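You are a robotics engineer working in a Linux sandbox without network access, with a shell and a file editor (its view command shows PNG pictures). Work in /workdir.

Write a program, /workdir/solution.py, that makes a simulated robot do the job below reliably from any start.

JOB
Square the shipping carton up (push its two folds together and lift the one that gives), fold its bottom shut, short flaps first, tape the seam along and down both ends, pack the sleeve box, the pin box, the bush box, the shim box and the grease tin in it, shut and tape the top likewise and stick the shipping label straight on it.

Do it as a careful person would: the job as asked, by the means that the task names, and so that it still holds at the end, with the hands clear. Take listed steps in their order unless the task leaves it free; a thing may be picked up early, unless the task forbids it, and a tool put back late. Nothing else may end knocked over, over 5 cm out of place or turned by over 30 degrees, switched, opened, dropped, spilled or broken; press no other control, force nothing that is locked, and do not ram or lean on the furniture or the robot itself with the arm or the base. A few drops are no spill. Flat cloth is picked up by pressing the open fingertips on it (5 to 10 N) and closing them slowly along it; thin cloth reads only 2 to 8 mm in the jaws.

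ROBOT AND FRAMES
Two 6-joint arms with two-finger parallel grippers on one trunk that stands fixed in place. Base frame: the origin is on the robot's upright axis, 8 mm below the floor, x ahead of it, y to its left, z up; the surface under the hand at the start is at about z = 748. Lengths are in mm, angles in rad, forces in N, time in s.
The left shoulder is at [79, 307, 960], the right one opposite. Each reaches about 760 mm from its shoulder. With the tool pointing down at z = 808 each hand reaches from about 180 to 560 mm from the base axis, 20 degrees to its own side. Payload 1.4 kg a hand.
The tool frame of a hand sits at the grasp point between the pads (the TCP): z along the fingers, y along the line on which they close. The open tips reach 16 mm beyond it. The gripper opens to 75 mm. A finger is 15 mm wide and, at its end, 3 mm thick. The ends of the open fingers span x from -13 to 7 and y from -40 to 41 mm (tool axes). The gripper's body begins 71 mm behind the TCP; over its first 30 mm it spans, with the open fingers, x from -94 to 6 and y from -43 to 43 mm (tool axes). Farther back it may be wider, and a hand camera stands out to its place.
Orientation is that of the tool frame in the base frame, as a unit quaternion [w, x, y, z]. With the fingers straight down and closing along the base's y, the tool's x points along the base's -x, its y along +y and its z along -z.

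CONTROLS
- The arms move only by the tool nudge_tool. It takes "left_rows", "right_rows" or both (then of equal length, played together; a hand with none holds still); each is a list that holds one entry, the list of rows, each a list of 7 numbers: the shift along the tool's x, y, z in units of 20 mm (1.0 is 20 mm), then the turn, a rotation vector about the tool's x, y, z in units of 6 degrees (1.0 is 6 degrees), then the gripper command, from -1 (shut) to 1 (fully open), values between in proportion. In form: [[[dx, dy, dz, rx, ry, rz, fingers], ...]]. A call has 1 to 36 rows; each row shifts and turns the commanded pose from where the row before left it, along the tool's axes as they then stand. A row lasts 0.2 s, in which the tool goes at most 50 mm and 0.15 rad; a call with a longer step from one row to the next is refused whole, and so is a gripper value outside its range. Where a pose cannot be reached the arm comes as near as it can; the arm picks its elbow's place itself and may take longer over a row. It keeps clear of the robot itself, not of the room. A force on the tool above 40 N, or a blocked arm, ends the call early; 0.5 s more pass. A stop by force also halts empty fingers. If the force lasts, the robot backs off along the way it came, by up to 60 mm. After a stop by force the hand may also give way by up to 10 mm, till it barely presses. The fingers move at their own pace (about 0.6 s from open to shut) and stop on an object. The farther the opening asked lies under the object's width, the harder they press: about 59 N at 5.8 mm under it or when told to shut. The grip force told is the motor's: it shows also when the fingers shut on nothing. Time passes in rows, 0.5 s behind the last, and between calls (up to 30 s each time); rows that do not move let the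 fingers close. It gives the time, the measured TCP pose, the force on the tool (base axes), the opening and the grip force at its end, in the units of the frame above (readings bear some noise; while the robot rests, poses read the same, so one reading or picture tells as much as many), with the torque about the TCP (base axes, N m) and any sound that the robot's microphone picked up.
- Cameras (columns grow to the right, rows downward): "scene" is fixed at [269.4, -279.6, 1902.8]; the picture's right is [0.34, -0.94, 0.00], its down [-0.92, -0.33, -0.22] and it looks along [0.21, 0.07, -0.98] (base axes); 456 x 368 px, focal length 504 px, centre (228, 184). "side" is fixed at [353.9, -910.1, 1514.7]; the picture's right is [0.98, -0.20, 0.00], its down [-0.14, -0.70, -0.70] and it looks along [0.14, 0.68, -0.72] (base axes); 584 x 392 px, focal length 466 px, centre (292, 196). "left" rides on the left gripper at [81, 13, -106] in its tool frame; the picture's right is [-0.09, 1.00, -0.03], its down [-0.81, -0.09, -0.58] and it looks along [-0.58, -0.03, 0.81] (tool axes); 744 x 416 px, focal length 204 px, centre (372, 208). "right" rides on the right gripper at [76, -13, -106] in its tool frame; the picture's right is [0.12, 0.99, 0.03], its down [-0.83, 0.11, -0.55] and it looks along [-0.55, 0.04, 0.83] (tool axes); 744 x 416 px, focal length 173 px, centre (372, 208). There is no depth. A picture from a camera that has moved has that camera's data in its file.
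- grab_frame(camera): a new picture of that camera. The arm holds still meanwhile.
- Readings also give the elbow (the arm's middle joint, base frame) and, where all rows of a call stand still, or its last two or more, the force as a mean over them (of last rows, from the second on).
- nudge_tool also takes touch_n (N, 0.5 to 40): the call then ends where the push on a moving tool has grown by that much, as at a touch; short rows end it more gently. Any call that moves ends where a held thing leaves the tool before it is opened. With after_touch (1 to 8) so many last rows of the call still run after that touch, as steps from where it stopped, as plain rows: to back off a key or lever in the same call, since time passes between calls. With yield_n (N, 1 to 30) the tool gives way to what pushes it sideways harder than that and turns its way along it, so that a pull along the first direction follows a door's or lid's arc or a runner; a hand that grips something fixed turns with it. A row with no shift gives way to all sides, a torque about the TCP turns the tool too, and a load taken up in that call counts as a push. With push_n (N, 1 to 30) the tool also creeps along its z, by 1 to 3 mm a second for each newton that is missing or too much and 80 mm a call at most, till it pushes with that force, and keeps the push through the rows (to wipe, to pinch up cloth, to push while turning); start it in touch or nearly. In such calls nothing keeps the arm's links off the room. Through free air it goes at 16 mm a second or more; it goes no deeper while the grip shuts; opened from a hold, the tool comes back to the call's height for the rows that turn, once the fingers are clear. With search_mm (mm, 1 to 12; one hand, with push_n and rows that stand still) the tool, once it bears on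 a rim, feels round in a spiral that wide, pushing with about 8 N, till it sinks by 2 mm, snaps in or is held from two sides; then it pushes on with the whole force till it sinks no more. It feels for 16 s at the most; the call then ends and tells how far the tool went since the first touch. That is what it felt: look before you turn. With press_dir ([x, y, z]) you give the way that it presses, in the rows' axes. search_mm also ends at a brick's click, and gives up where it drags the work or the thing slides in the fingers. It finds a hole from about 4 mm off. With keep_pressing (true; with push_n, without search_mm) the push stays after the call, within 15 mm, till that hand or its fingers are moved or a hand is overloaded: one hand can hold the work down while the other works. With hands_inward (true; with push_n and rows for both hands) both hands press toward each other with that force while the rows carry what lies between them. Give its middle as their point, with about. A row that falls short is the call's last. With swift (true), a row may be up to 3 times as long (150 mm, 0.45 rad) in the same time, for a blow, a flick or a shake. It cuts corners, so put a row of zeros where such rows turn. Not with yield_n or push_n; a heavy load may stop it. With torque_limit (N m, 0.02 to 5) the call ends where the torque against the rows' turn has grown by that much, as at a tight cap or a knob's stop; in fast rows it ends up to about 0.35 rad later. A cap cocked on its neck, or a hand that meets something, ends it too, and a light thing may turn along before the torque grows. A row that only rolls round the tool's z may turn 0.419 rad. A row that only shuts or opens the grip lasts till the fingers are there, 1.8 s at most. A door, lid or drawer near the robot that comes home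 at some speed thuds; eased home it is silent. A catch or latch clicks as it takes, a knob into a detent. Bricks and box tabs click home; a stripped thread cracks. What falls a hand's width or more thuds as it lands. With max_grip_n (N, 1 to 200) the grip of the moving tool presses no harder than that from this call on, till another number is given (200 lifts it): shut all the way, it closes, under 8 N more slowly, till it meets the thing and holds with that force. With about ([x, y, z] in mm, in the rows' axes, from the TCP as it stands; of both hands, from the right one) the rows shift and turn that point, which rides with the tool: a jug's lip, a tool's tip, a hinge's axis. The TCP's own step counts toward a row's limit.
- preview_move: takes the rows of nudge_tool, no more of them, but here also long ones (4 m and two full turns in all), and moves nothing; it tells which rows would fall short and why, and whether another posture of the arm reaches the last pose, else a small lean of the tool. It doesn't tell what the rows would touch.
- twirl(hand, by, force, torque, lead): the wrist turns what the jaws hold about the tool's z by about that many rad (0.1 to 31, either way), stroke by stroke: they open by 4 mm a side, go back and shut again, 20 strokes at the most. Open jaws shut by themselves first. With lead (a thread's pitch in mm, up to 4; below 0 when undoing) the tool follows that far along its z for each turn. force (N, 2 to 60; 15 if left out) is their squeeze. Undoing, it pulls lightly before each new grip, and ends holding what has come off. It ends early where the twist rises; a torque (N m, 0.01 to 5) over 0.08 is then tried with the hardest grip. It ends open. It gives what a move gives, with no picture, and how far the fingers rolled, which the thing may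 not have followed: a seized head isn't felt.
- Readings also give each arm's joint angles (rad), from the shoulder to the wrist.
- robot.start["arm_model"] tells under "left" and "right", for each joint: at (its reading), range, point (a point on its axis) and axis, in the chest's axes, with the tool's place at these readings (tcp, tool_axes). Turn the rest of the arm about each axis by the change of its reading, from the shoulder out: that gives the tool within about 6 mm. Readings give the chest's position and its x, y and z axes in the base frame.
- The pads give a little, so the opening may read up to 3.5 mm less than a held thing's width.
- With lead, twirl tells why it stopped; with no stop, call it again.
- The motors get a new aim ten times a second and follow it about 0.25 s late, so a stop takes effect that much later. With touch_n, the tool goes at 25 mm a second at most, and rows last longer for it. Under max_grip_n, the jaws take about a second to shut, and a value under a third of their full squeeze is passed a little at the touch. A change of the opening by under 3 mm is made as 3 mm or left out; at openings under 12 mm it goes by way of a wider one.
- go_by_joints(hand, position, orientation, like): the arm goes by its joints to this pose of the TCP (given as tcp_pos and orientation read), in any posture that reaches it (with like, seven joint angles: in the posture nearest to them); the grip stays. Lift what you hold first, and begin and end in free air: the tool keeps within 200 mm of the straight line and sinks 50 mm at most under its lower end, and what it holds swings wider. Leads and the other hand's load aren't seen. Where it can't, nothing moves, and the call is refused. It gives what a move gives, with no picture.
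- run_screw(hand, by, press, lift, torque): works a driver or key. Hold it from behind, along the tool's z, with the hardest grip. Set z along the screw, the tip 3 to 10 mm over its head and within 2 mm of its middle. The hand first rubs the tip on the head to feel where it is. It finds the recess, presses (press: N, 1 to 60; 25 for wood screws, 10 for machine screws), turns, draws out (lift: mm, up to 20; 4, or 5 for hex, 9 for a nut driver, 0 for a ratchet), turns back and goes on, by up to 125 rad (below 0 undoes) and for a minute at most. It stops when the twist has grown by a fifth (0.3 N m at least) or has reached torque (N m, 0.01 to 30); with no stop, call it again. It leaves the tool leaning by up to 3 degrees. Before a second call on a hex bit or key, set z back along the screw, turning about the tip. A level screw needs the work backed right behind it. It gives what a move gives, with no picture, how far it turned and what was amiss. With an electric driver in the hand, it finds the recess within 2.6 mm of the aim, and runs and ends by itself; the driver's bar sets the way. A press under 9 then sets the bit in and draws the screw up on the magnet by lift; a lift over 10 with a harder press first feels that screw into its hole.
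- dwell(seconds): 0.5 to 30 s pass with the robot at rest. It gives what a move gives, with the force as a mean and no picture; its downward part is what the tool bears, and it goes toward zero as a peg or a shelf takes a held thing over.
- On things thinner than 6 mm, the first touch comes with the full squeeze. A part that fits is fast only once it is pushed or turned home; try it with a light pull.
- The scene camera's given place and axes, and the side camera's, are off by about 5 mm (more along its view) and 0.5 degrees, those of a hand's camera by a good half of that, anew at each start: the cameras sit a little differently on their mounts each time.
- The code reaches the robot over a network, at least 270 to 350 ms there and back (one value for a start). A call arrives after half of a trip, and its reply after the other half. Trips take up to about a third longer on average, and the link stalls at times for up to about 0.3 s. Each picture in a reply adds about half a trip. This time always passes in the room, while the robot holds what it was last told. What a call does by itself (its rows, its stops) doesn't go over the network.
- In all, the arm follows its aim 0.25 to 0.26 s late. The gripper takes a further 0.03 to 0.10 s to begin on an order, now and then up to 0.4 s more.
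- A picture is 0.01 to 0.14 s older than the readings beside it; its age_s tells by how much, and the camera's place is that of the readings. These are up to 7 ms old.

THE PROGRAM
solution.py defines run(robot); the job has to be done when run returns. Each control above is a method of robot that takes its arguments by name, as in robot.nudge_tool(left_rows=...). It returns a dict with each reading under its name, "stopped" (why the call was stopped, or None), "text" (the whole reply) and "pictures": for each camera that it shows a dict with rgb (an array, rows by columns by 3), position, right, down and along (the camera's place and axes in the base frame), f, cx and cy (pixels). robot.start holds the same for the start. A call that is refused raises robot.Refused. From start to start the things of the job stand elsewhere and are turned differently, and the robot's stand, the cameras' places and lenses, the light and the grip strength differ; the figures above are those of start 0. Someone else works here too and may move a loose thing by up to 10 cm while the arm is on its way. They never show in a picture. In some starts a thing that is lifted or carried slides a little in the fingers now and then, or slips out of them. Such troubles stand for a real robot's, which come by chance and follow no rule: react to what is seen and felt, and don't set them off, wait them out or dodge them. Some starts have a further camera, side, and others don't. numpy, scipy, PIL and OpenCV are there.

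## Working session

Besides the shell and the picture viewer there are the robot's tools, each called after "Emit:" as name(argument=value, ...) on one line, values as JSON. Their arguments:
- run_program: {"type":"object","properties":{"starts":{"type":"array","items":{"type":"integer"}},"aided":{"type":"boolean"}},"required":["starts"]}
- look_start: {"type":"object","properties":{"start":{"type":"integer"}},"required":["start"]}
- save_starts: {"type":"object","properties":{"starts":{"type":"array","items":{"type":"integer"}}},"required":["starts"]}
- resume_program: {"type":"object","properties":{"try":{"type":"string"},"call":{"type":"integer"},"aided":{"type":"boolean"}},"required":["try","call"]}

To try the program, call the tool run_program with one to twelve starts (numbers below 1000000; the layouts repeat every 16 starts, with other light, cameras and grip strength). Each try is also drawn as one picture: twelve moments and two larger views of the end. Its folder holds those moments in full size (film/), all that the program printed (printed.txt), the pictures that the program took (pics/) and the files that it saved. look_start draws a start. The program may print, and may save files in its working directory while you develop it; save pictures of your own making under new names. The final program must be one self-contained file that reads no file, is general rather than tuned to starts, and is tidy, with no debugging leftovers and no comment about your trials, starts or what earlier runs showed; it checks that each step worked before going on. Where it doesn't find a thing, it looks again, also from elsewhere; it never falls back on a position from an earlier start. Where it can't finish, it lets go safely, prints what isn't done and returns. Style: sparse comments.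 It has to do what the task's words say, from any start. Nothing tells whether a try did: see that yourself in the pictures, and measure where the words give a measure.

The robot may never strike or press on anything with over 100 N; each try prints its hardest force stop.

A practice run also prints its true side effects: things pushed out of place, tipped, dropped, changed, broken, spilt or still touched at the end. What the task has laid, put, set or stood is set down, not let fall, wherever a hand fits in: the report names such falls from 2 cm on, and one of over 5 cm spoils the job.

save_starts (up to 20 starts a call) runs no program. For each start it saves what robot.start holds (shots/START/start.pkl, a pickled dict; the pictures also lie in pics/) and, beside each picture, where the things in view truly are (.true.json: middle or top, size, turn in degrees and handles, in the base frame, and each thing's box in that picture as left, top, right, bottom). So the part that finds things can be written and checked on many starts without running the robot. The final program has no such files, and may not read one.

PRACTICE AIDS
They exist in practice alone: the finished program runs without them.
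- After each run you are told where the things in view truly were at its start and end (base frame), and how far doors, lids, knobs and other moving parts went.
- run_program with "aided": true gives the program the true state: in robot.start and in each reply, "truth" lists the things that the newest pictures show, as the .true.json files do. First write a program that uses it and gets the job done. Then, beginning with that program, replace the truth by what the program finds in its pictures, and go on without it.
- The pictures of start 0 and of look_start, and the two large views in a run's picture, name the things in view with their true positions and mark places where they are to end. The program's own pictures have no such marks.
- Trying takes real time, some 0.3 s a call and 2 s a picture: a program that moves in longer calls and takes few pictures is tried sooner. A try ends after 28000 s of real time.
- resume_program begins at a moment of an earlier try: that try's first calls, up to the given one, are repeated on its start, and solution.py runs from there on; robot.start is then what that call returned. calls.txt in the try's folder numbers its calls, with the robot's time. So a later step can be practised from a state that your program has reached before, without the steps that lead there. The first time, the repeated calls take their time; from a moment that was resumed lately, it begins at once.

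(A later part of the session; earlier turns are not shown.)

View /workdir/runs/003_start6/film.png

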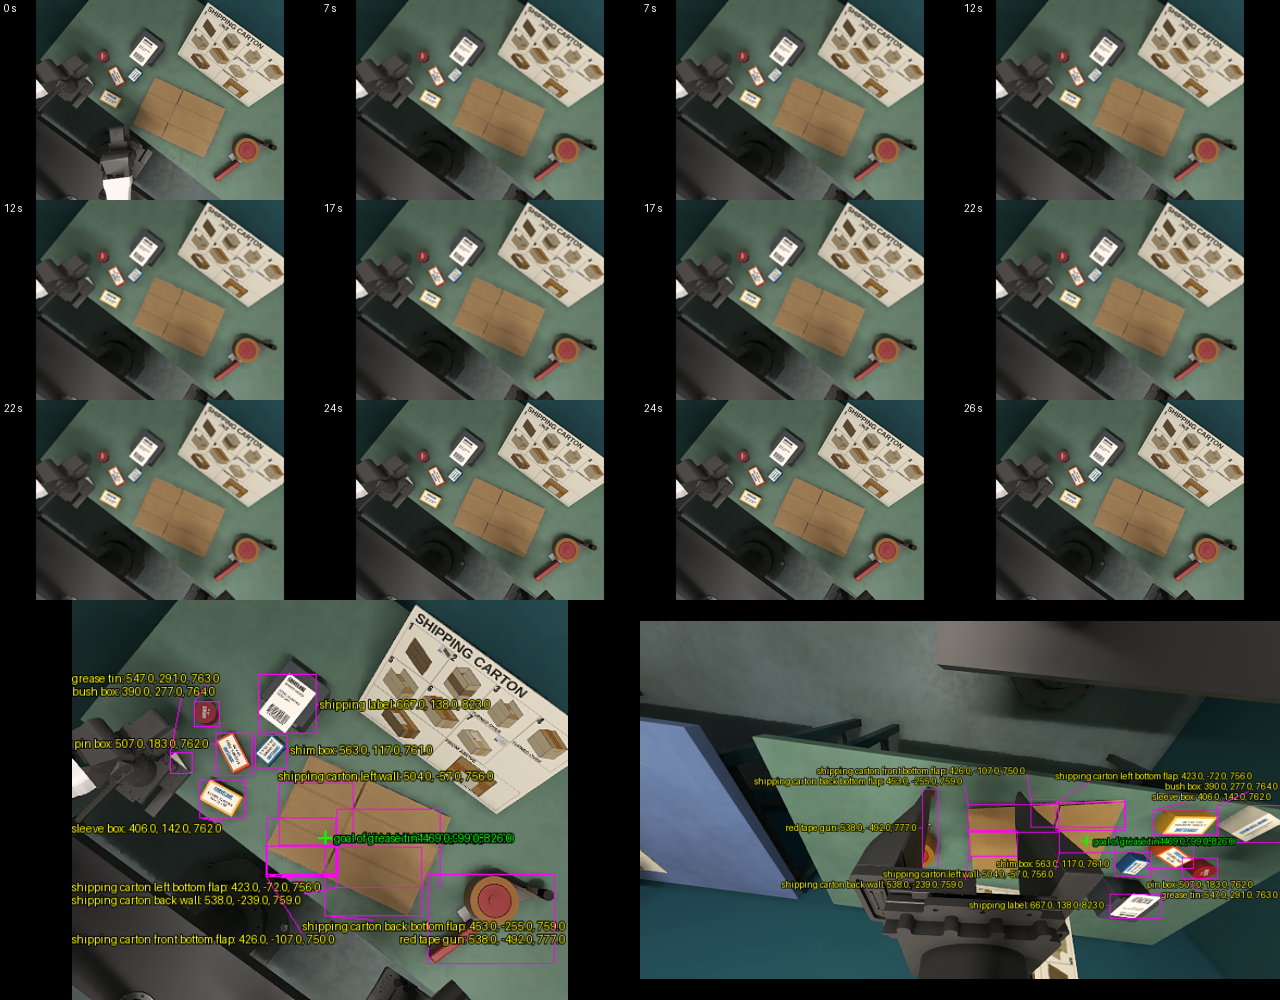

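```bash
cd /workdir; mkdir -p src exp; python3 - <<'EOF'
import pickle, numpy as np
from scipy.spatial.transform import Rotation as Ro
rows=[]
for i in range(16):
    s=pickle.load(open(f'shots/{i}/start.pkl','rb'))
    for side in ['left','right']:
        m=s['arm_model'][side]
        P=np.array(m['point']);A=np.array(m['axis']);q=np.array(m['at']);T=np.array(m['tcp']);R=np.array(m['tool_axes'])
        qq=s[side+'_orientation'];Rq=Ro.from_quat([*qq[1:],qq[0]]).as_matrix()
        e1=np.abs(R-Rq).max();e2=np.abs(R.T-Rq).max()
        n=A[1];r=np.array([n[1],-n[0],0])
        u=P[3]-P[1];f=P[4]-P[3]
        a_u=np.arctan2(u@r,u[2]);a_f=np.arctan2(f@r,f[2])
        a5=A[5]*np.sign(A[5]@r); d=np.cross(n,a5)
        a_w=np.arctan2(d@r,d[2])%(2*np.pi)
        l=(P[5]-P[4])@d
        W=P[4]+l*d
        rows.append([np.linalg.norm(u),np.linalg.norm(f),l,a_u-q[1],a_f-a_u-q[3],a_w-a_f-q[4],*(Rq.T@(T-W)),e1,e2,(P[1]-P[0])@r, s['chest position'][2], P[0][0],abs(P[0][1])])
rows=np.array(rows);np.set_printoptions(precision=4,suppress=True,linewidth=200)
print(rows.mean(0));print(rows.std(0))
for i in range(16):
    s=pickle.load(open(f'shots/{i}/start.pkl','rb'))
    for side in ['left','right']:
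        p=s['pictures'][side];qq=s[side+'_orientation'];Rq=Ro.from_quat([*qq[1:],qq[0]]).as_matrix()
        print(i,side,np.round(Rq.T@(p['position']-s[side+'_tcp_pos'])),np.round(Rq.T@p['along'],2),np.round(Rq.T@p['right'],2),p['f'],p['rgb'].shape)
EOF
```

```text
[264.0078 252.238   73.989   -0.      -0.2401   0.2401  43.957    0.0132 166.3054   0.0101   0.0011  19.999  959.9875  60.     300.    ]
[0.0273 0.0385 0.0402 0.0002 0.0002 0.0002 0.1454 0.1549 0.06   0.0085 0.0005 0.0262 0.1166 0.     0.    ]
0 left [  81.   15. -106.] [-0.58 -0.03  0.81] [-0.09  1.   -0.03] 203.7 (416, 744, 3)
0 right [  76.  -13. -106.] [-0.55  0.04  0.83] [0.12 0.99 0.03] 173.3 (416, 744, 3)
1 left [  80.    4. -110.] [-0.67 -0.04  0.74] [-0.04  1.    0.01] 174.2 (416, 744, 3)
1 right [  80.  -11. -109.] [-0.64  0.07  0.77] [ 0.07  1.   -0.04] 183.4 (416, 744, 3)
2 left [  87.   13. -111.] [-0.66 -0.13  0.74] [-0.18  0.98  0.01] 181.4 (416, 744, 3)
2 right [  85.   -9. -108.] [-0.64  0.03  0.77] [ 0.03  1.   -0.02] 185.2 (416, 744, 3)
3 left [  82.    3. -111.] [-0.62 -0.02  0.79] [-0.09  1.   -0.04] 205.4 (416, 744, 3)
3 right [  88.   -9. -109.] [-0.58  0.1   0.8 ] [0.18 0.98 0.  ] 179.3 (416, 744, 3)
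4 left [  82.   11. -112.] [-0.6  -0.07  0.8 ] [-0.11  0.99  0.  ] 178.5 (416, 744, 3)
4 right [  78.  -14. -109.] [-0.54  0.07  0.84] [0.19 0.98 0.04] 192.1 (416, 744, 3)
5 left [  75.    9. -107.] [-0.63 -0.04  0.77] [-0.12  0.99 -0.05] 206.5 (416, 744, 3)
5 right [  79.   -6. -106.] [-0.58  0.01  0.81] [0.07 1.   0.03] 205.7 (416, 744, 3)
6 left [  78.   14. -108.] [-0.62  0.    0.78] [-0.02  1.   -0.02] 195.5 (416, 744, 3)
6 right [  84.  -13. -111.] [-0.57  0.01  0.82] [0.05 1.   0.02] 205.3 (416, 744, 3)
7 left [  80.    7. -109.] [-0.55 -0.02  0.84] [-0.06  1.   -0.02] 195.3 (416, 744, 3)
7 right [  80.  -10. -111.] [-0.63  0.01  0.77] [-0.01  1.   -0.02] 186.0 (416, 744, 3)
8 left [  87.    4. -112.] [-0.64 -0.05  0.77] [-0.09  1.   -0.01] 214.0 (416, 744, 3)
8 right [  77.  -12. -105.] [-0.67  0.11  0.73] [ 0.15  0.99 -0.01] 196.2 (416, 744, 3)
9 left [  88.   11. -111.] [-0.54 -0.09  0.84] [-0.18  0.98 -0.02] 186.5 (416, 744, 3)
9 right [  86.  -12. -109.] [-0.58  0.05  0.81] [ 0.08  1.   -0.01] 182.0 (416, 744, 3)
10 left [  82.   13. -108.] [-0.59 -0.09  0.8 ] [-0.06  1.    0.07] 197.4 (416, 744, 3)
10 right [  85.   -3. -109.] [-0.62  0.11  0.78] [0.19 0.98 0.01] 174.9 (416, 744, 3)
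11 left [  81.    5. -110.] [-0.62 -0.12  0.78] [-0.17  0.98  0.02] 184.9 (416, 744, 3)
11 right [  81.  -14. -106.] [-0.63  0.08  0.77] [ 0.13  0.99 -0.  ] 203.8 (416, 744, 3)
12 left [  84.    9. -110.] [-0.58 -0.05  0.81] [-0.08  1.    0.01] 197.1 (416, 744, 3)
12 right [  84.   -4. -111.] [-0.63  0.05  0.77] [ 0.04  1.   -0.03] 183.8 (416, 744, 3)
13 left [  84.   14. -111.] [-0.65 -0.13  0.75] [-0.09  0.99  0.09] 202.8 (416, 744, 3)
13 right [  80.  -10. -112.] [-0.59 -0.01  0.81] [0.03 1.   0.03] 199.0 (416, 744, 3)
14 left [  75.   13. -106.] [-0.64  0.    0.77] [0.01 1.   0.  ] 168.7 (416, 744, 3)
14 right [  77.  -13. -107.] [-0.65  0.03  0.76] [0.08 1.   0.03] 179.6 (416, 744, 3)
15 left [  80.    7. -112.] [-0.6  -0.04  0.8 ] [-0.1   0.99 -0.02] 187.9 (416, 744, 3)
15 right [  83.   -4. -105.] [-0.65  0.04  0.76] [0.1  0.99 0.04] 186.9 (416, 744, 3)
```

```bash
cd /workdir; cat > src/base.py <<'EOF'
import math

import cv2
import numpy as np
from scipy import ndimage
from scipy.optimize import least_squares
from scipy.spatial.transform import Rotation

DEG = math.pi / 180
EX, EY, EZ = np.eye(3)
SIGN = {"left": -1, "right": 1}
LIMITS = np.array([[-2.583, 3.019], [-1.535, 2.059], [0.035, 3.054],
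                   [-1.535, 1.535], [0.035, 3.106], [-2.059, 2.059]])
UPPER, FORE, FORE_BEND, WRIST = 264.0, 252.24, 0.2401, 74.0
HAND = np.array([44.0, 0.0, 166.3])


class Failure(Exception):
    pass


def vec(*values):
    return np.array(values, float)


def unit(v):
    return np.asarray(v, float) / np.linalg.norm(v)


def wrap(angle, period=2 * math.pi):
    return (angle + period / 2) % period - period / 2


def turn(rotvec):
    return cv2.Rodrigues(np.asarray(rotvec, float))[0]


def turn_of(R):
    return Rotation.from_matrix(R).as_rotvec()


def frame(z, x):
    z = unit(z)
    x = unit(x - (x @ z) * z)
    return np.column_stack([x, np.cross(z, x), z])


def arm_points(side, q):
    s = SIGN[side]
    radial = vec(math.cos(q[0]), s * math.sin(q[0]), 0)
    points = [vec(60, -300 * s, 960) + 20 * radial]
    for length, a in ((UPPER, q[1]), (FORE, q[1] + q[2] - FORE_BEND), (WRIST, q[1] + q[2] + q[3])):
        points.append(points[-1] + length * (math.sin(a) * radial + math.cos(a) * EZ))
    return points


def forward(side, q):
    s = SIGN[side]
    R = (turn(s * q[0] * EZ) @ turn((q[1] + q[2] + q[3]) * EY)
         @ turn(s * (q[4] - math.pi / 2) * EX) @ turn(s * q[5] * EZ))
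    return arm_points(side, q)[-1] + R @ HAND, R


def inverse(side, p, R):
    s = SIGN[side]
    w = p - R @ HAND - (60, -300 * s, 960)
    heading = math.atan2(w[1], w[0])
    c, n = math.cos(heading), math.sin(heading)
    M = np.array([[c, n, 0], [-n, c, 0], [0, 0, 1]]) @ R
    pitch = math.atan2(M[0, 2], M[2, 2]) % (2 * math.pi)
    lean = -math.asin(max(-1, min(1, M[1, 2])))
    roll = math.atan2(M[1, 0], M[1, 1])
    r = math.hypot(w[0], w[1]) - 20 - WRIST * math.sin(pitch)
    h = w[2] - WRIST * math.cos(pitch)
    cosine = (r * r + h * h - UPPER ** 2 - FORE ** 2) / (2 * UPPER * FORE)
    bend = math.acos(max(-1, cosine)) if cosine < 1 else 3 * (1 - cosine)
    shoulder = math.atan2(r, h) - math.atan2(FORE * math.sin(bend), UPPER + FORE * math.cos(bend))
    elbow = bend + FORE_BEND
    return vec(s * heading, shoulder, elbow, pitch - shoulder - elbow, math.pi / 2 + s * lean, s * roll)


def margin(side, p, R):
    """How far (rad) the pose stays from the joints' ends and from the stretched arm."""
    q = inverse(side, p, R)
    return min((q - LIMITS[:, 0]).min(), (LIMITS[:, 1] - q).min(), q[2] - FORE_BEND - 0.25)
EOF
cat > src/motion.py <<'EOF'
class Arms:
    """Keeps the commanded pose of each hand and turns paths of poses into rows."""

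    def __init__(self, robot):
        self.robot = robot
        self.last = robot.start
        self.aim = {s: self.pose(s) for s in SIGN}
        self.opening = {s: self.gap(s) if self.last[s + "_grip_force"] < 3 else 0.0 for s in SIGN}

    def pose(self, side):
        w, x, y, z = self.last[side + "_orientation"]
        return vec(*self.last[side + "_tcp_pos"]), Rotation.from_quat([x, y, z, w]).as_matrix()

    def joints(self, side):
        return np.delete(vec(*self.last[side + "_joint angles"]), 2)

    def gap(self, side):
        return self.last[side + "_finger_gap"]

    def force(self, side):
        return vec(*self.last.get(side + "_mean force", self.last[side + "_ft_force"]))

    def picture(self, camera):
        reply = self.robot.grab_frame(camera=camera)
        self.shot = reply
        return reply["pictures"][camera]

    def play(self, tracks, **options):
        """Plays equally long lists of (position, rotation, opening); gives the reason of a stop."""
        count = len(next(iter(tracks.values())))
        for first in range(0, count, 36):
            rows = {}
            for side, track in tracks.items():
                p, R = self.aim[side]
                part = []
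                for p2, R2, opening in track[first:first + 36]:
                    part.append([*map(float, R.T @ (p2 - p) / 20), *map(float, turn_of(R.T @ R2) / (6 * DEG)),
                                 float(np.clip(opening / 37.5 - 1, -1, 1))])
                    p, R = p2, R2
                    self.opening[side] = opening
                self.aim[side] = (p, R)
                rows[side + "_rows"] = [part]
            self.last = self.robot.nudge_tool(**rows, **options)
            if self.last["stopped"]:
                for side in tracks:
                    self.aim[side] = self.pose(side)
                return self.last["stopped"]
        return None

    def move(self, speed=200, spin=0.7, rest=0, **request):
        """Moves through lists of waypoints (position, rotation[, opening]) given as left= and right=."""
        paths = {s: request.pop(s) for s in SIGN if s in request}
        paths = {s: [path] if isinstance(path, tuple) else path for s, path in paths.items()}
        tracks = {s: [] for s in paths}
        here = {s: (*self.aim[s], self.opening[s]) for s in paths}
        for k in range(max(map(len, paths.values()))):
            goal = {s: (*path[min(k, len(path) - 1)], here[s][2])[:3] for s, path in paths.items()}
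            twist = {s: turn_of(here[s][1].T @ goal[s][1]) for s in paths}
            seconds = max(max(np.linalg.norm(goal[s][0] - here[s][0]) / speed, np.linalg.norm(twist[s]) / spin)
                          for s in paths)
            count = max(1, math.ceil(seconds / 0.2 - 1e-6))
            for s in paths:
                for t in np.arange(1, count + 1) / count:
                    tracks[s].append((here[s][0] + t * (goal[s][0] - here[s][0]),
                                      here[s][1] @ turn(t * twist[s]), goal[s][2]))
            here = goal
        for s in paths:
            tracks[s] += [tracks[s][-1]] * rest
        return self.play(tracks, **request)

    def go(self, side, *path, **options):
        return self.move(**{side: list(path)}, **options)

    def grip(self, side, opening, **options):
        return self.go(side, (*self.aim[side], opening), **options)

    def swing(self, **goals):
        """Moves through free air with evenly turning joints."""
        tracks = {}
        for count in range(2, 120):
            fits = True
            for side, goal in goals.items():
                a, b = inverse(side, *self.aim[side]), inverse(side, *goal[:2])
                poses = [forward(side, a + t * (b - a)) for t in np.linspace(0, 1, count + 1)]
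                fits = fits and all(np.linalg.norm(p2 - p) < 48 and np.linalg.norm(turn_of(R.T @ R2)) < 0.145
                                    for (p, R), (p2, R2) in zip(poses, poses[1:]))
                tracks[side] = [(*pose, (*goal, self.opening[side])[2]) for pose in poses[1:]]
            if fits:
                break
        return self.play(tracks)
EOF
cat > build.py <<'EOF'
#!/usr/bin/env python3
import sys
parts=[open(f).read().strip('\n') for f in sys.argv[1:]]
open('/workdir/solution.py','w').write('\n\n\n'.join(parts)+'\n')
import py_compile; py_compile.compile('/workdir/solution.py',doraise=True)
EOF
chmod +x build.py
python3 - <<'EOF'
import pickle
exec(open('/workdir/src/base.py').read())
for i in range(3):
    s=pickle.load(open(f'/workdir/shots/{i}/start.pkl','rb'))
    for side in SIGN:
        q=np.delete(s[side+'_joint angles'],2)
        p,R=forward(side,q); print(p-s[side+'_tcp_pos'], np.abs(inverse(side,p,R)-q).max())
# reach with the tool down / tilted
for tilt in [-20,0,20,45,70,90]:
  print('tilt',tilt)
  for z in [750,800,850,900,950,1000,1050,1100]:
    R=turn((180-tilt)*DEG*EY)
    xs=[x for x in range(100,900,10) if margin('right',vec(x,-300,z),R)>0.03]
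    print('  ',z,(xs[0],xs[-1]) if xs else None,end='')
  print()
EOF
```

```text
[-0.13683626  0.08987996  0.1408091 ] 8.881784197001252e-16
[-0.06555389  0.09845306  0.10020347] 1.1102230246251565e-15
[ 0.65395963 -0.19693165  0.56695722] 4.440892098500626e-16
[ 0.28073705 -0.12522183 -0.0032762 ] 2.220446049250313e-16
[0.22332888 0.16304152 0.11740236] 2.220446049250313e-16
[0.24833305 0.33183861 0.08483942] 1.3322676295501878e-15
tilt -20
   750 (100, 460)   800 (100, 450)   850 (100, 420)   900 (100, 380)   950 (110, 300)   1000 None   1050 None   1100 None
tilt 0
   750 (130, 540)   800 (100, 540)   850 (100, 530)   900 (100, 510)   950 (100, 470)   1000 (170, 400)   1050 None   1100 None
tilt 20
   750 (210, 630)   800 (170, 620)   850 (100, 610)   900 (100, 590)   950 (100, 570)   1000 (130, 540)   1050 (180, 500)   1100 (280, 400)
tilt 45
   750 (320, 720)   800 (310, 720)   850 (200, 720)   900 (180, 710)   950 (150, 690)   1000 (150, 660)   1050 (150, 630)   1100 (150, 590)
tilt 70
   750 (490, 790)   800 (440, 800)   850 (390, 800)   900 (360, 790)   950 (270, 780)   1000 (240, 770)   1050 (210, 750)   1100 (210, 720)
tilt 90
   750 (650, 800)   800 (630, 810)   850 (600, 820)   900 (540, 830)   950 (410, 830)   1000 (360, 820)   1050 (290, 810)   1100 (250, 790)
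```

```bash
cd /workdir; cat > src/dbg.py <<'EOF'
import pickle, os, time
np.set_printoptions(precision=1, suppress=True, linewidth=200)
_count = [0]
_pic0 = Arms.picture
def _pic(self, camera, name=""):
    p = _pic0(self, camera)
    _count[0] += 1
    os.makedirs("d", exist_ok=True)
    r = {k: v for k, v in self.shot.items() if k not in ("text",)}
    r["aim"] = dict(self.aim)
    pickle.dump(r, open(f"d/{_count[0]:03d}_{camera}{name and '_' + name}.pkl", "wb"))
    return p
Arms.picture = _pic
def truth(a, name):
    for t in a.shot.get("truth", []):
        if t["name"] == name:
            return t
def state(a, side, tag=""):
    p, R = a.pose(side)
    print(f"{a.last['time_s']:.0f}s {tag} {side[0]} p", p, "lag", a.aim[side][0] - p, "rot", turn_of(a.aim[side][1] @ R.T) / DEG, "F", a.force(side), "M", a.last[side + "_moment"], "gap", a.gap(side), a.last["stopped"] or "")
EOF
cat > exp/look1.py <<'EOF'
def down(heading, tilt=0.0, roll=0.0):
    return turn(heading * DEG * EZ) @ turn((180 - tilt) * DEG * EY) @ turn(roll * DEG * EZ)
def look(a, side, target, dist, R, name):
    cam = vec(*target) - dist * (R @ vec(-0.25, 0, 0.97))
    p = cam - R @ vec(82, 0, -110)
    print(name, p, margin(side, p, R))
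    if margin(side, p, R) < 0 or p[2] < 790: return
    a.swing(**{side: (p + 40*EZ, R)})
    a.go(side, (p, R), rest=2)
    state(a, side)
    a.picture(side, name)
    a.go(side, (p + 40*EZ, R))
def run(robot):
    a = Arms(robot)
    look(a, "right", (790, -180, 880), 260, down(8, 55), "leaf")
    look(a, "right", (770, -100, 850), 190, down(15, 55), "leaf2")
    look(a, "right", (740, -250, 800), 190, down(5, 50), "leaf3")
    look(a, "right", (538, -492, 777), 230, down(-19, 20), "gun")
    look(a, "right", (640, -540, 777), 185, down(-19, 35), "gun2")
    look(a, "right", (620, -540, 777), 190, turn(-19*DEG*EZ) @ turn(45 * DEG * EX) @ down(0, 30), "gun3")
    look(a, "right", (620, -540, 777), 190, turn(-19*DEG*EZ) @ turn(-45 * DEG * EX) @ down(0, 30), "gun4")
    look(a, "right", (540, -520, 777), 200, turn(-19*DEG*EZ) @ turn(50 * DEG * EX) @ down(0, 40), "gun5")
    look(a, "left", (660, 138, 820), 190, down(-10, 40), "label")
    look(a, "left", (650, 138, 800), 190, down(-10, 70), "label2")
EOF
./build.py src/base.py src/motion.py src/dbg.py exp/look1.py
cat > mont.py <<'EOF'
#!/usr/bin/env python3
"""mont.py RUN pattern [cols] [scale] [x0 y0 x1 y1]: montage of saved pictures -> v/m.png"""
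import sys,glob,pickle,cv2,numpy as np,os,re
run=sys.argv[1]
run=sorted(glob.glob('/workdir/runs/*'),key=lambda s:int(os.path.basename(s).split('_')[0]))[-1] if run=='last' else glob.glob(f'/workdir/runs/{int(run):03d}_*')[0]
fs=[f for f in sorted(glob.glob(run+'/d/*.pkl')) if re.search(sys.argv[2],os.path.basename(f))]
cols=int(sys.argv[3]) if len(sys.argv)>3 else 2
sc=float(sys.argv[4]) if len(sys.argv)>4 else 1
ims=[]
for f in fs:
    r=pickle.load(open(f,'rb'));cam,p=next(iter(r['pictures'].items()));im=p['rgb']
    if len(sys.argv)>5:
        x0,y0,x1,y1=map(int,sys.argv[5:9]);im=im[y0:y1,x0:x1]
    if cam in('left','right') and os.environ.get('FLIP','1')=='1': im=im[::-1,::-1]
    im=cv2.resize(np.ascontiguousarray(im[:,:,::-1]),None,fx=sc,fy=sc,interpolation=cv2.INTER_CUBIC if sc>1 else cv2.INTER_AREA)
    g=float(os.environ.get('GAMMA',1))
    if g!=1: im=(255*(im/255)**g).astype(np.uint8)
    cv2.putText(im,os.path.basename(f)[:-4],(3,12),0,0.45,(0,255,255),1)
    ims.append(im)
h=max(i.shape[0] for i in ims);w=max(i.shape[1] for i in ims)
ims=[np.pad(i,((0,h-i.shape[0]),(0,w-i.shape[1]),(0,0))) for i in ims]
while len(ims)%cols: ims.append(np.zeros_like(ims[0]))
cv2.imwrite(os.environ.get('OUT','/workdir/v/m.png'),np.vstack([np.hstack(ims[i:i+cols]) for i in range(0,len(ims),cols)]))
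print(run,len(fs))
EOF
chmod +x mont.py
```

```text
(no output)
```

Emit:
run_program(starts=[6], aided=true)

```text
start 6: the program ran to its end; ended at 37 s after 28 calls; force stops 0; side effects: none; picture: runs/004_start6/film.png
truly, at the start (base frame, mm): shipping carton middle [510.0, -92.0, 750.0], turned -80.0 degrees; sleeve box middle [406.0, 142.0, 762.0], turned -83.0 degrees; shipping carton inside top [469.0, -99.0, 826.0], turned -80.0 degrees; pin box middle [507.0, 183.0, 762.0], turned 64.0 degrees; bush box middle [390.0, 277.0, 764.0], turned 160.0 degrees; shim box middle [563.0, 117.0, 761.0], turned 174.0 degrees; grease tin middle [547.0, 291.0, 763.0], turned 33.0 degrees; shipping label middle [667.0, 138.0, 823.0], turned -92.0 degrees; shipping carton left bottom flap middle [423.0, -72.0, 756.0], turned to 0.0 degrees (shut 90.0, open 0.0); shipping carton front bottom flap middle [426.0, -107.0, 750.0], turned to 0.0 degrees (shut 90.0, open 0.0); shipping carton left wall middle [504.0, -57.0, 756.0], turned to 2.0 degrees (shut 90.0, open 0.0); shipping carton back bottom flap middle [453.0, -255.0, 759.0], turned to 0.0 degrees (shut 90.0, open 0.0); shipping carton right bottom flap middle [463.0, -289.0, 752.0], turned to -0.0 degrees (shut 90.0, open 0.0); shipping carton back wall middle [538.0, -239.0, 759.0], turned to 178.0 degrees (shut 90.0, open 0.0); shipping carton left top flap middle [585.0, -42.0, 756.0], turned to 0.0 degrees (shut 90.0, open 0.0); shipping carton front top flap middle [595.0, -76.0, 750.0], turned to 0.0 degrees (shut 90.0, open 0.0)
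truly, at the end (base frame, mm): sleeve box middle [406.0, 142.0, 762.0], turned -83.0 degrees; shipping carton inside top [469.0, -99.0, 826.0], turned -80.0 degrees; pin box middle [507.0, 183.0, 762.0], turned 64.0 degrees; bush box middle [390.0, 277.0, 764.0], turned 160.0 degrees; shim box middle [563.0, 117.0, 761.0], turned 174.0 degrees; grease tin middle [547.0, 291.0, 763.0], turned 33.0 degrees; shipping label middle [667.0, 138.0, 823.0], turned -92.0 degrees; red tape gun middle [538.0, -492.0, 777.0], turned -19.0 degrees; label feeder middle [693.0, 137.0, 785.0], turned -92.0 degrees; shipping carton left top flap middle [585.0, -42.0, 756.0], turned to 0.0 degrees (shut 90.0, open 0.0); shipping carton left wall middle [504.0, -57.0, 756.0], turned to 2.0 degrees (shut 90.0, open 0.0); shipping carton front top flap middle [595.0, -76.0, 750.0], turned to 0.0 degrees (shut 90.0, open 0.0); shipping carton right bottom flap middle [463.0, -289.0, 752.0], turned to -0.0 degrees (shut 90.0, open 0.0); shipping carton right wall middle [544.0, -274.0, 752.0], turned to 2.0 degrees (shut 90.0, open 0.0); shipping carton left bottom flap middle [423.0, -72.0, 756.0], turned to 0.0 degrees (shut 90.0, open 0.0); shipping carton back bottom flap middle [453.0, -255.0, 759.0], turned to 0.0 degrees (shut 90.0, open 0.0)
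truly, parts that move: shipping carton left bottom flap turns from 90 (shut) to 0 (open) degrees: 0 at the start, 0 to 0 on the way, 0 at the end; shipping carton front bottom flap turns from 90 (shut) to 0 (open) degrees: 0 at the start, 0 to 0 on the way, 0 at the end; shipping carton left wall turns from 90 (shut) to 0 (open) degrees: 2 at the start, 2 to 2 on the way, 2 at the end; shipping carton back bottom flap turns from 90 (shut) to 0 (open) degrees: 0 at the start, 0 to 0 on the way, 0 at the end; shipping carton right bottom flap turns from 90 (shut) to 0 (open) degrees: -0 at the start, -0 to -0 on the way, -0 at the end; shipping carton back wall turns from 90 (shut) to 0 (open) degrees: 178 at the start, 178 to 178 on the way, 178 at the end; shipping carton left top flap turns from 90 (shut) to 0 (open) degrees: 0 at the start, 0 to 0 on the way, 0 at the end; shipping carton front top flap turns from 90 (shut) to 0 (open) degrees: 0 at the start, 0 to 0 on the way, 0 at the end
leaf [ 684.3 -194.9  975.5] 0.49928913380662565
4s  r p [ 681.6 -194.   962.8] lag [ 2.7 -0.9 12.7] rot [-0.3 -1.9  0. ] F [5.5 0.6 1. ] M [0.01, 0.1, -0.02] gap 75.0 
leaf2 [ 730.3 -110.6  920.9] -0.3997886668635515
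leaf3 [ 705.4 -253.   874.2] 0.4794213936282071
9s  r p [ 705.5 -254.7  884.2] lag [ -0.1   1.7 -10. ] rot [0.  0.5 0.8] F [0.7 0.1 1.8] M [-0.03, 0.05, -0.04] gap 75.0 
gun [ 523.2 -486.9  891.7] 0.5899864952470106
14s  r p [ 519.8 -489.1  884. ] lag [3.4 2.2 7.7] rot [-0.3 -1.4  0.9] F [ 5.9 -2.4  0.7] M [0.01, 0.07, -0.05] gap 75.0 
gun2 [ 630.  -536.6  854.4] 0.08352273116191555
19s  r p [ 626.9 -533.4  843.5] lag [ 3.1 -3.2 10.9] rot [-0.3 -1.7  0.2] F [ 5.  -1.2 -0.7] M [-0.01, 0.05, -0.07] gap 75.0 
gun3 [ 594.3 -592.2  834.7] -1.1501414153577714
gun4 [ 631.9 -483.1  834.7] -0.26940095796799945
gun5 [ 490.9 -571.9  831.6] 0.564323292470218
24s  r p [ 491.9 -576.6  833.8] lag [-1.   4.7 -2.2] rot [ 1.7 -0.1  0.1] F [ 0.3 -1.1  2.2] M [0.01, 0.11, -0.04] gap 75.0 
label [639.  141.7 899.1] 0.4570792075128637
30s  l p [637.9 140.6 908.1] lag [ 1.1  1.1 -9. ] rot [ 1.1  0.2 -0.1] F [ 2.  -0.7  1.7] M [-0.07, 0.1, 0.05] gap 75.0 
label2 [592.9 148.1 857.8] 0.7955917110696598
35s  l p [594.4 147.5 865.7] lag [-1.5  0.6 -7.9] rot [0.7 0.1 0.2] F [0.7 0.2 2.7] M [-0.05, 0.13, -0.02] gap 75.0
```

```bash
cd /workdir; ./mont.py last . 2 1
```

```text
/workdir/runs/004_start6 7
```

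View /workdir/v/m.png

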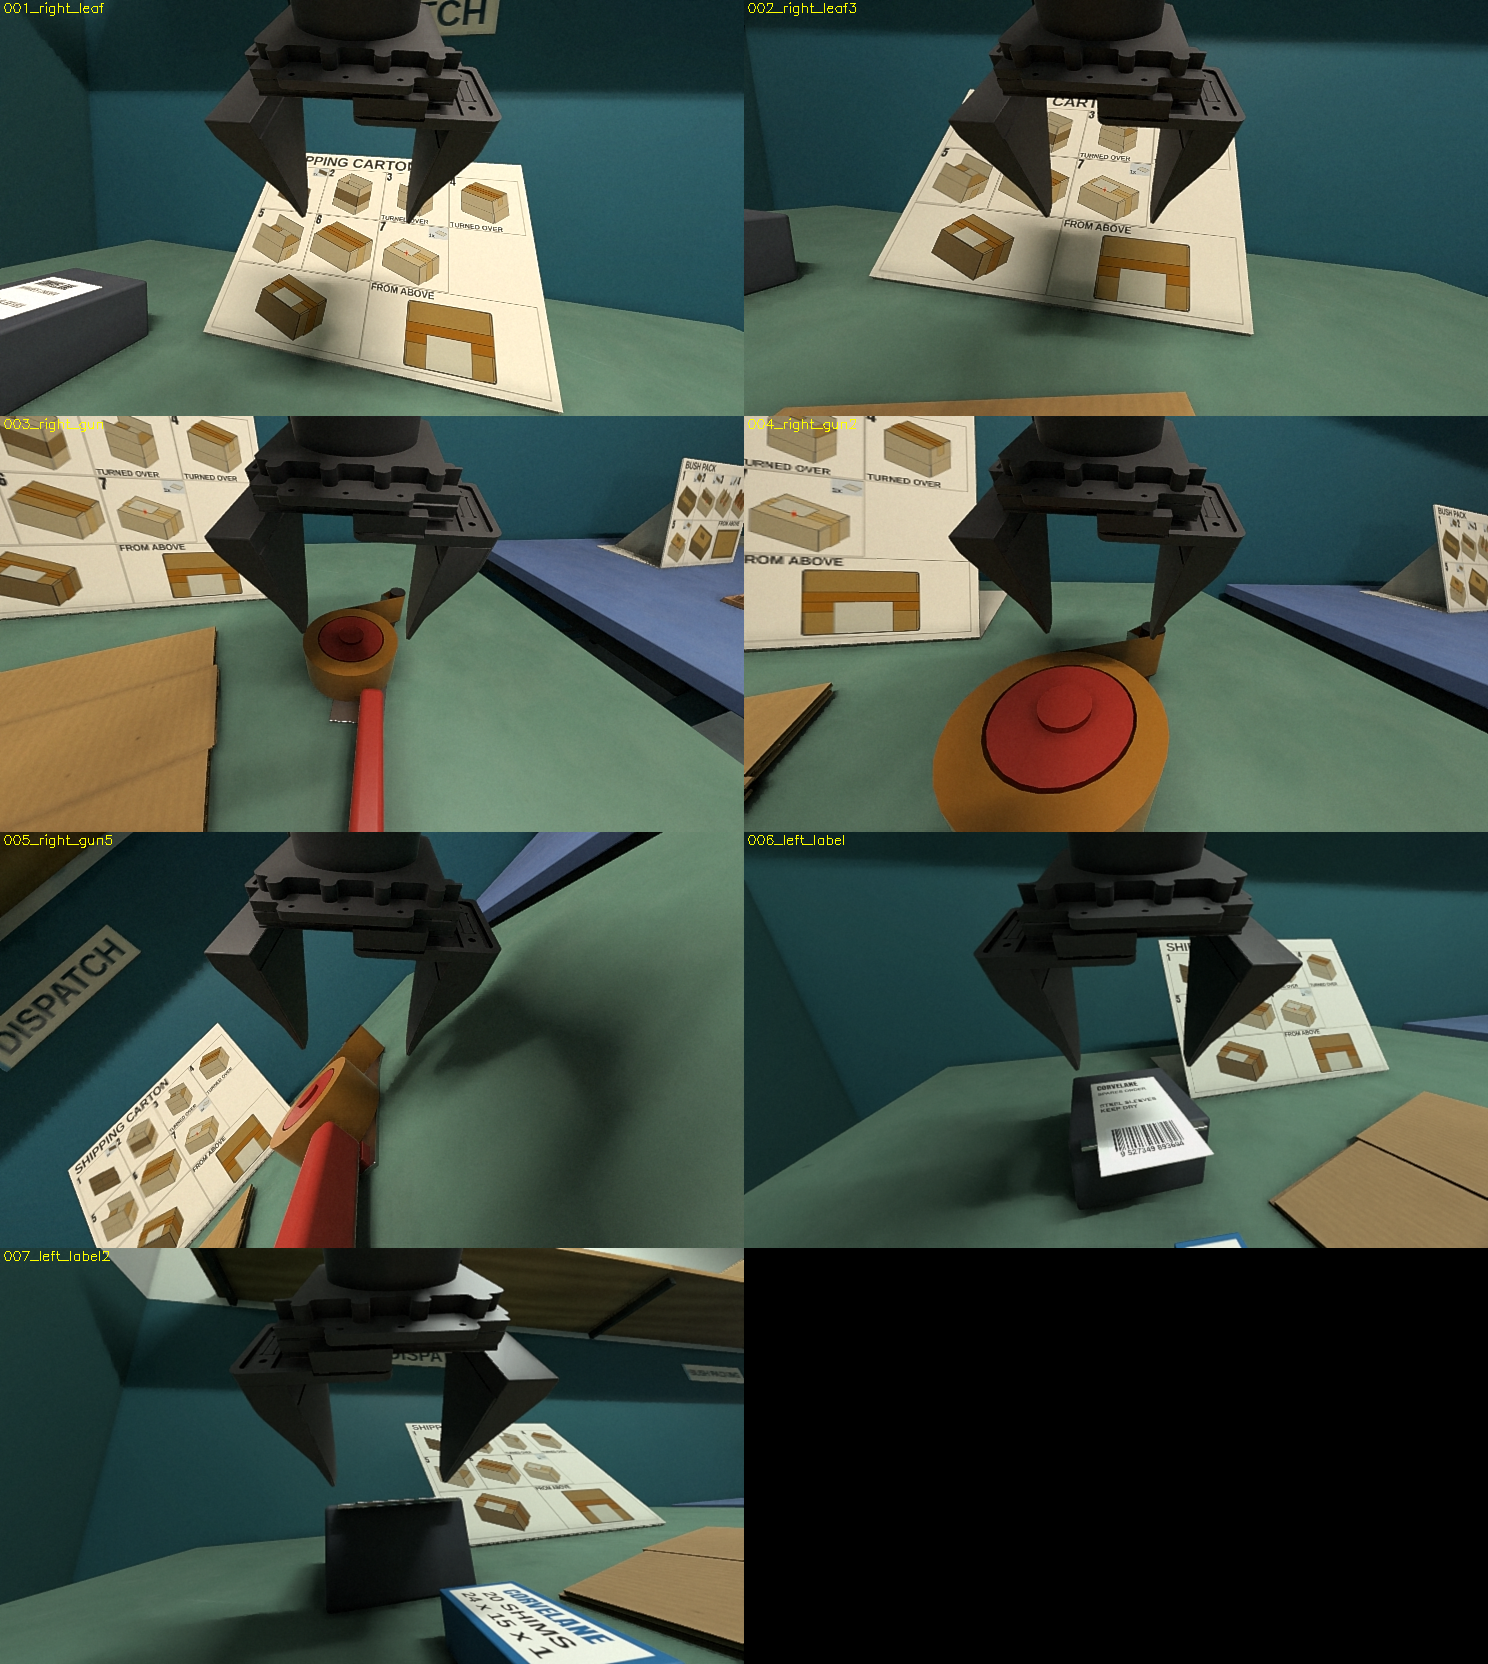

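```bash
cd /workdir; python3 - <<'EOF'
import pickle,cv2,numpy as np
r=pickle.load(open('runs/004_start6/d/001_right_leaf.pkl','rb'))['pictures']['right']['rgb'][::-1,::-1]
H=cv2.getPerspectiveTransform(np.float32([[272,151],[520,165],[562,412],[204,331]]),np.float32([[0,0],[900,0],[900,700],[0,700]]))
a=cv2.warpPerspective(r,H,(900,700),flags=cv2.INTER_CUBIC)
r=pickle.load(open('shots/5/start.pkl','rb'))['pictures']['side']['rgb']
r=pickle.load(open('shots/0/start.pkl','rb'))['pictures']['scene']['rgb']
b=cv2.resize(r[0:170,230:456],(900,700),interpolation=cv2.INTER_CUBIC)
cv2.imwrite('v/m.png',np.hstack([a,b])[:,:,::-1])
# top-down maps of all the starts
import json
def ortho(p,z,x0,x1,y0,y1,res):
    X,Y=np.meshgrid(np.arange(x1,x0,-res),np.arange(y1,y0,-res),indexing='ij')
    P=np.stack([X,Y,np.full_like(X,z)],-1)-p['position']
    d=P@p['along'];u=p['cx']+p['f']*(P@p['right'])/d;v=p['cy']+p['f']*(P@p['down'])/d
    return cv2.remap(p['rgb'],u.astype(np.float32)-.5,v.astype(np.float32)-.5,cv2.INTER_LINEAR)
ims=[]
for i in range(16):
    s=pickle.load(open(f'shots/{i}/start.pkl','rb'))
    z=[t for t in json.load(open(f'shots/{i}/pics/000_scene.true.json'))['things'] if 'box' in t['name']][0]['foot_top_z'][0]
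    A=ortho(s['pictures']['scene'],z+10,100.,950.,-850.,550.,3.)
    B=ortho(s['pictures']['side'],z+10,100.,950.,-850.,550.,3.)
    A=np.where(A.sum(2,keepdims=True)>0,A,B//2).copy()
    for y in (300,-300): cv2.circle(A,(int((550-y)/3),int((950-60)/3)),160,(255,255,0),1)
    cv2.putText(A,str(i),(3,14),0,.5,(255,255,255))
    ims.append(A)
cv2.imwrite('v/m2.png',np.vstack([np.hstack(ims[r*4:r*4+4]) for r in range(4)])[:,:,::-1])
EOF
```

```text
(no output)
```

View /workdir/v/m.png

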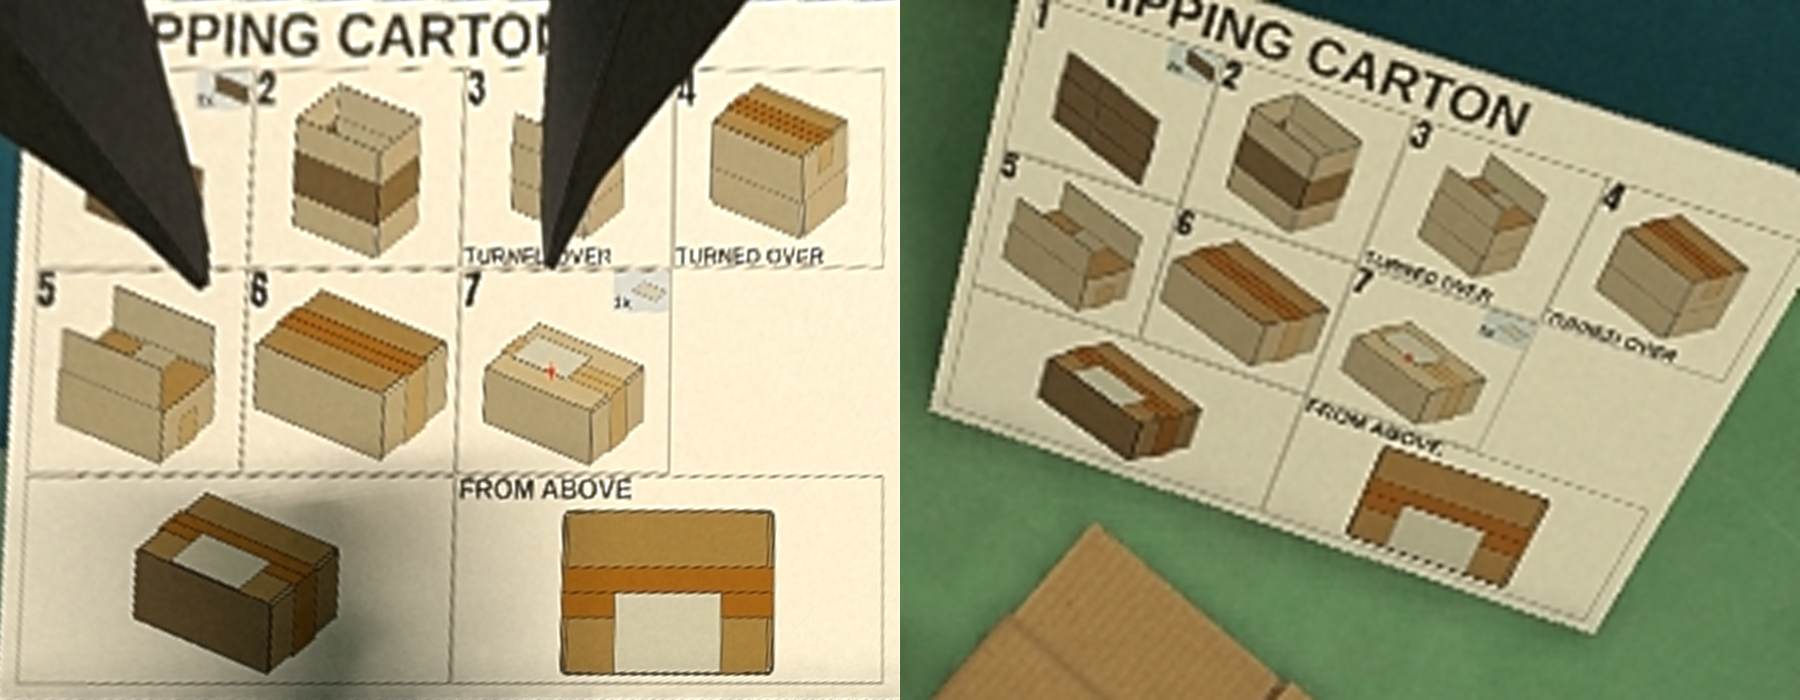

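View /workdir/v/m2.png

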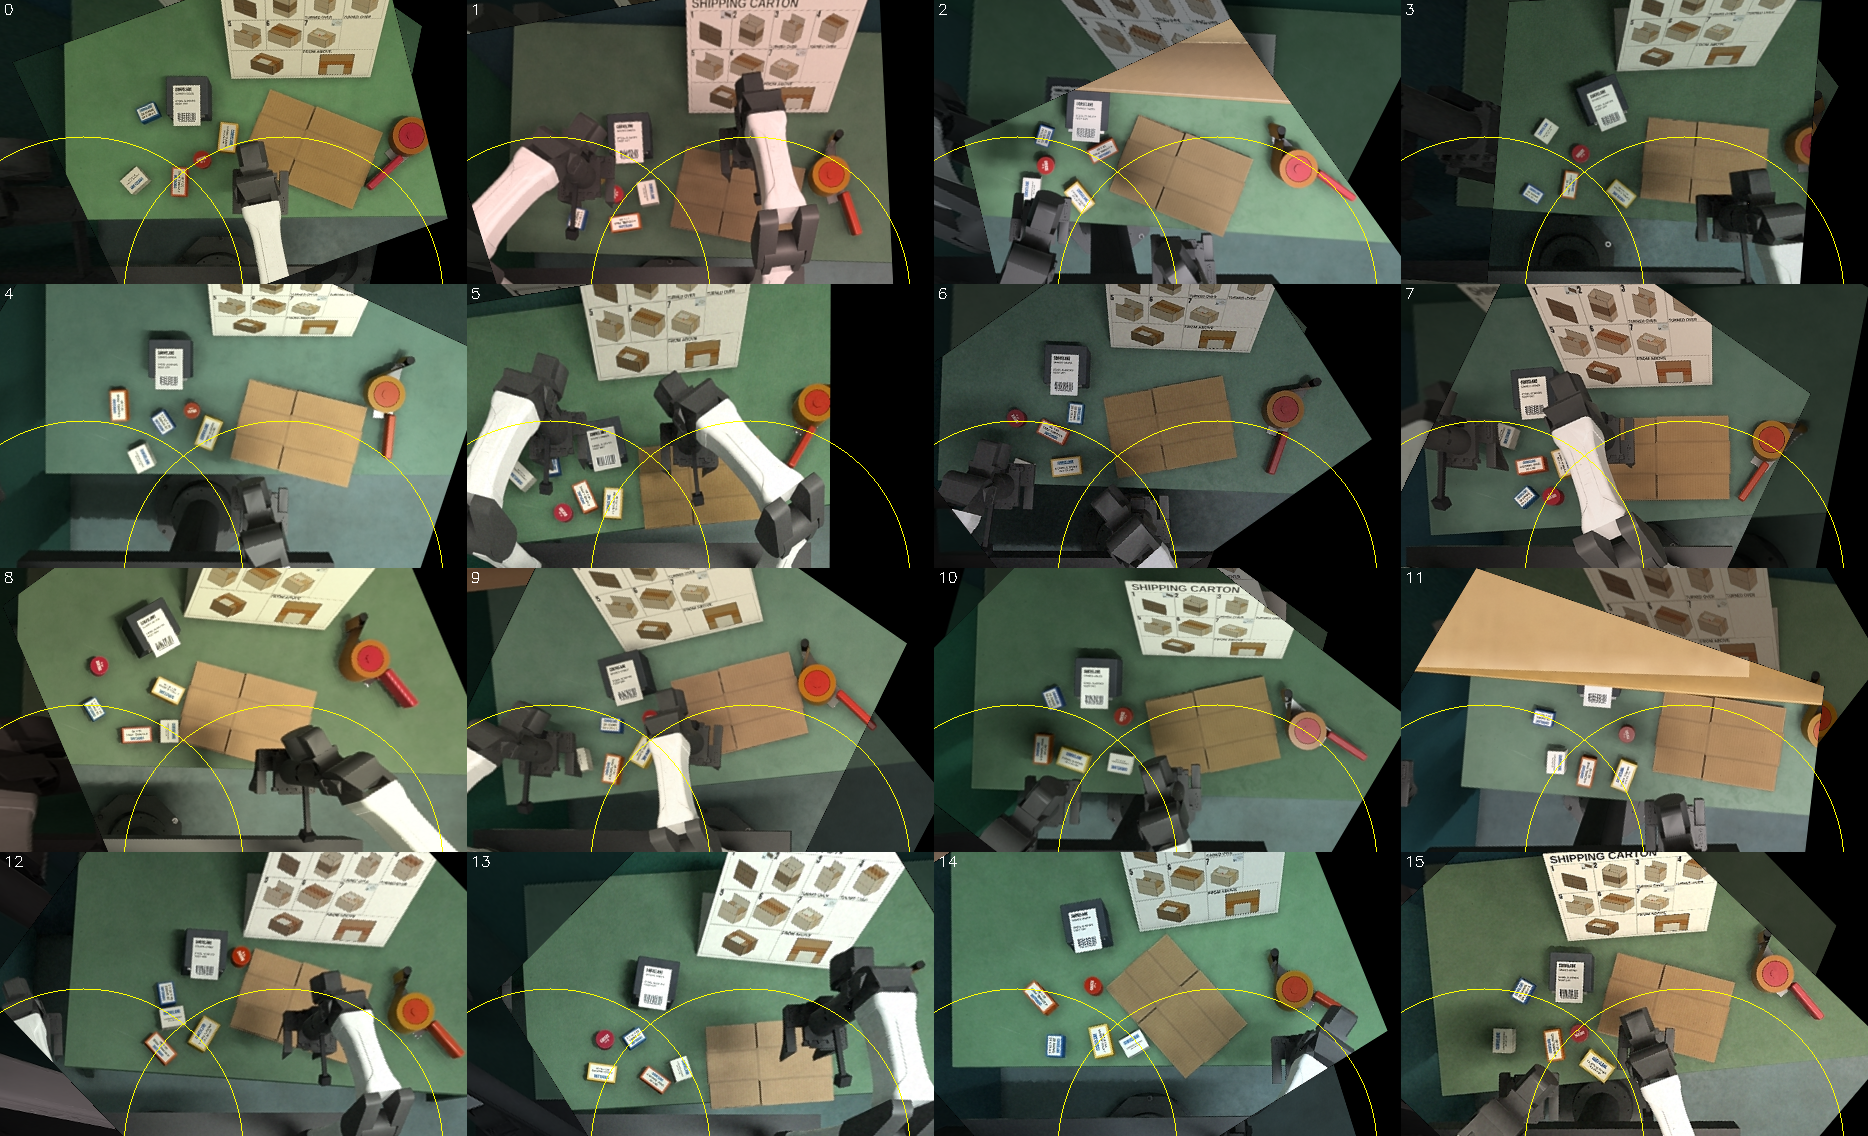

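```bash
cd /workdir; cat >> src/dbg.py <<'EOF'
def down(heading, tilt=0.0, roll=0.0):
    return turn(heading * DEG * EZ) @ turn((180 - tilt) * DEG * EY) @ turn(roll * DEG * EZ)
def lookpose(target, dist, R):
    cam = vec(*target) - dist * (R @ vec(-0.25, 0, 0.97))
    return cam - R @ vec(82, 0, -110), R
def settle(a, side, p, R, n=2):
    for _ in range(n):
        p1, R1 = a.pose(side)
        pa, Ra = a.aim[side]
        a.go(side, (pa + 0.8 * (p - p1), turn(0.8 * turn_of(R @ R1.T)) @ Ra))
EOF
cat > exp/look2.py <<'EOF'
def run(robot):
    a = Arms(robot)
    a.swing(right=(vec(330, -560, 930), down(0, 10)), left=(vec(330, 300, 980), down(0, 20)))
    a.picture("right"); a.picture("scene")
    g = truth(a, "red tape gun"); print(g)
    h = vec(*g["handles"][0]); yaw = g["yaw"]
    R = down(yaw)
    d = turn(yaw * DEG * EZ) @ EX
    for along, tilt, z in ((110, 0, 130), (190, 0, 100), (240, 10, 70)):
        p = h + along * d + z * EZ
        print(margin("right", p, down(yaw, tilt)))
        a.swing(right=(p, down(yaw, tilt))); a.grip("right", 75)
        a.picture("right", "top")
    h = h + 20 * d
    a.swing(right=(h + 110 * EZ, R))
    a.go("right", (h + 40 * EZ, R)); settle(a, "right", h + 40 * EZ, R); state(a, "right")
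    a.go("right", (h, R), speed=50); settle(a, "right", h, R); state(a, "right")
    a.picture("right")
    a.grip("right", 0); state(a, "right")
    a.picture("right"); print(truth(a, "red tape gun"))
    a.go("right", (h + 120 * EZ, R), speed=80, rest=3); state(a, "right")
    a.picture("right"); print(truth(a, "red tape gun"))
    p = vec(330, -300, 900)
    a.swing(right=(p, down(75))); a.grip("right", 0, rest=3); state(a, "right")
    a.picture("scene"); print(truth(a, "red tape gun"))
    head = p + turn(75 * DEG * EZ) @ vec(200, -25, 0)
    for hd, tilt, dist in ((-60, 20, 190), (-70, 50, 170), (-80, 85, 170), (-30, 80, 170), (-120, 70, 170)):
        pl, Rl = lookpose(head, dist, down(hd, tilt))
        print(pl, margin("left", pl, Rl))
        if margin("left", pl, Rl) > 0:
            a.swing(left=(pl - 60 * Rl[:, 2], Rl)); a.go("left", (pl, Rl), rest=1); state(a, "left")
            a.picture("left", "head"); print(truth(a, "red tape gun"))
            a.go("left", (pl - 60 * Rl[:, 2], Rl))
    a.picture("side")
EOF
./build.py src/base.py src/motion.py src/dbg.py exp/look2.py
```

```text
(no output)
```

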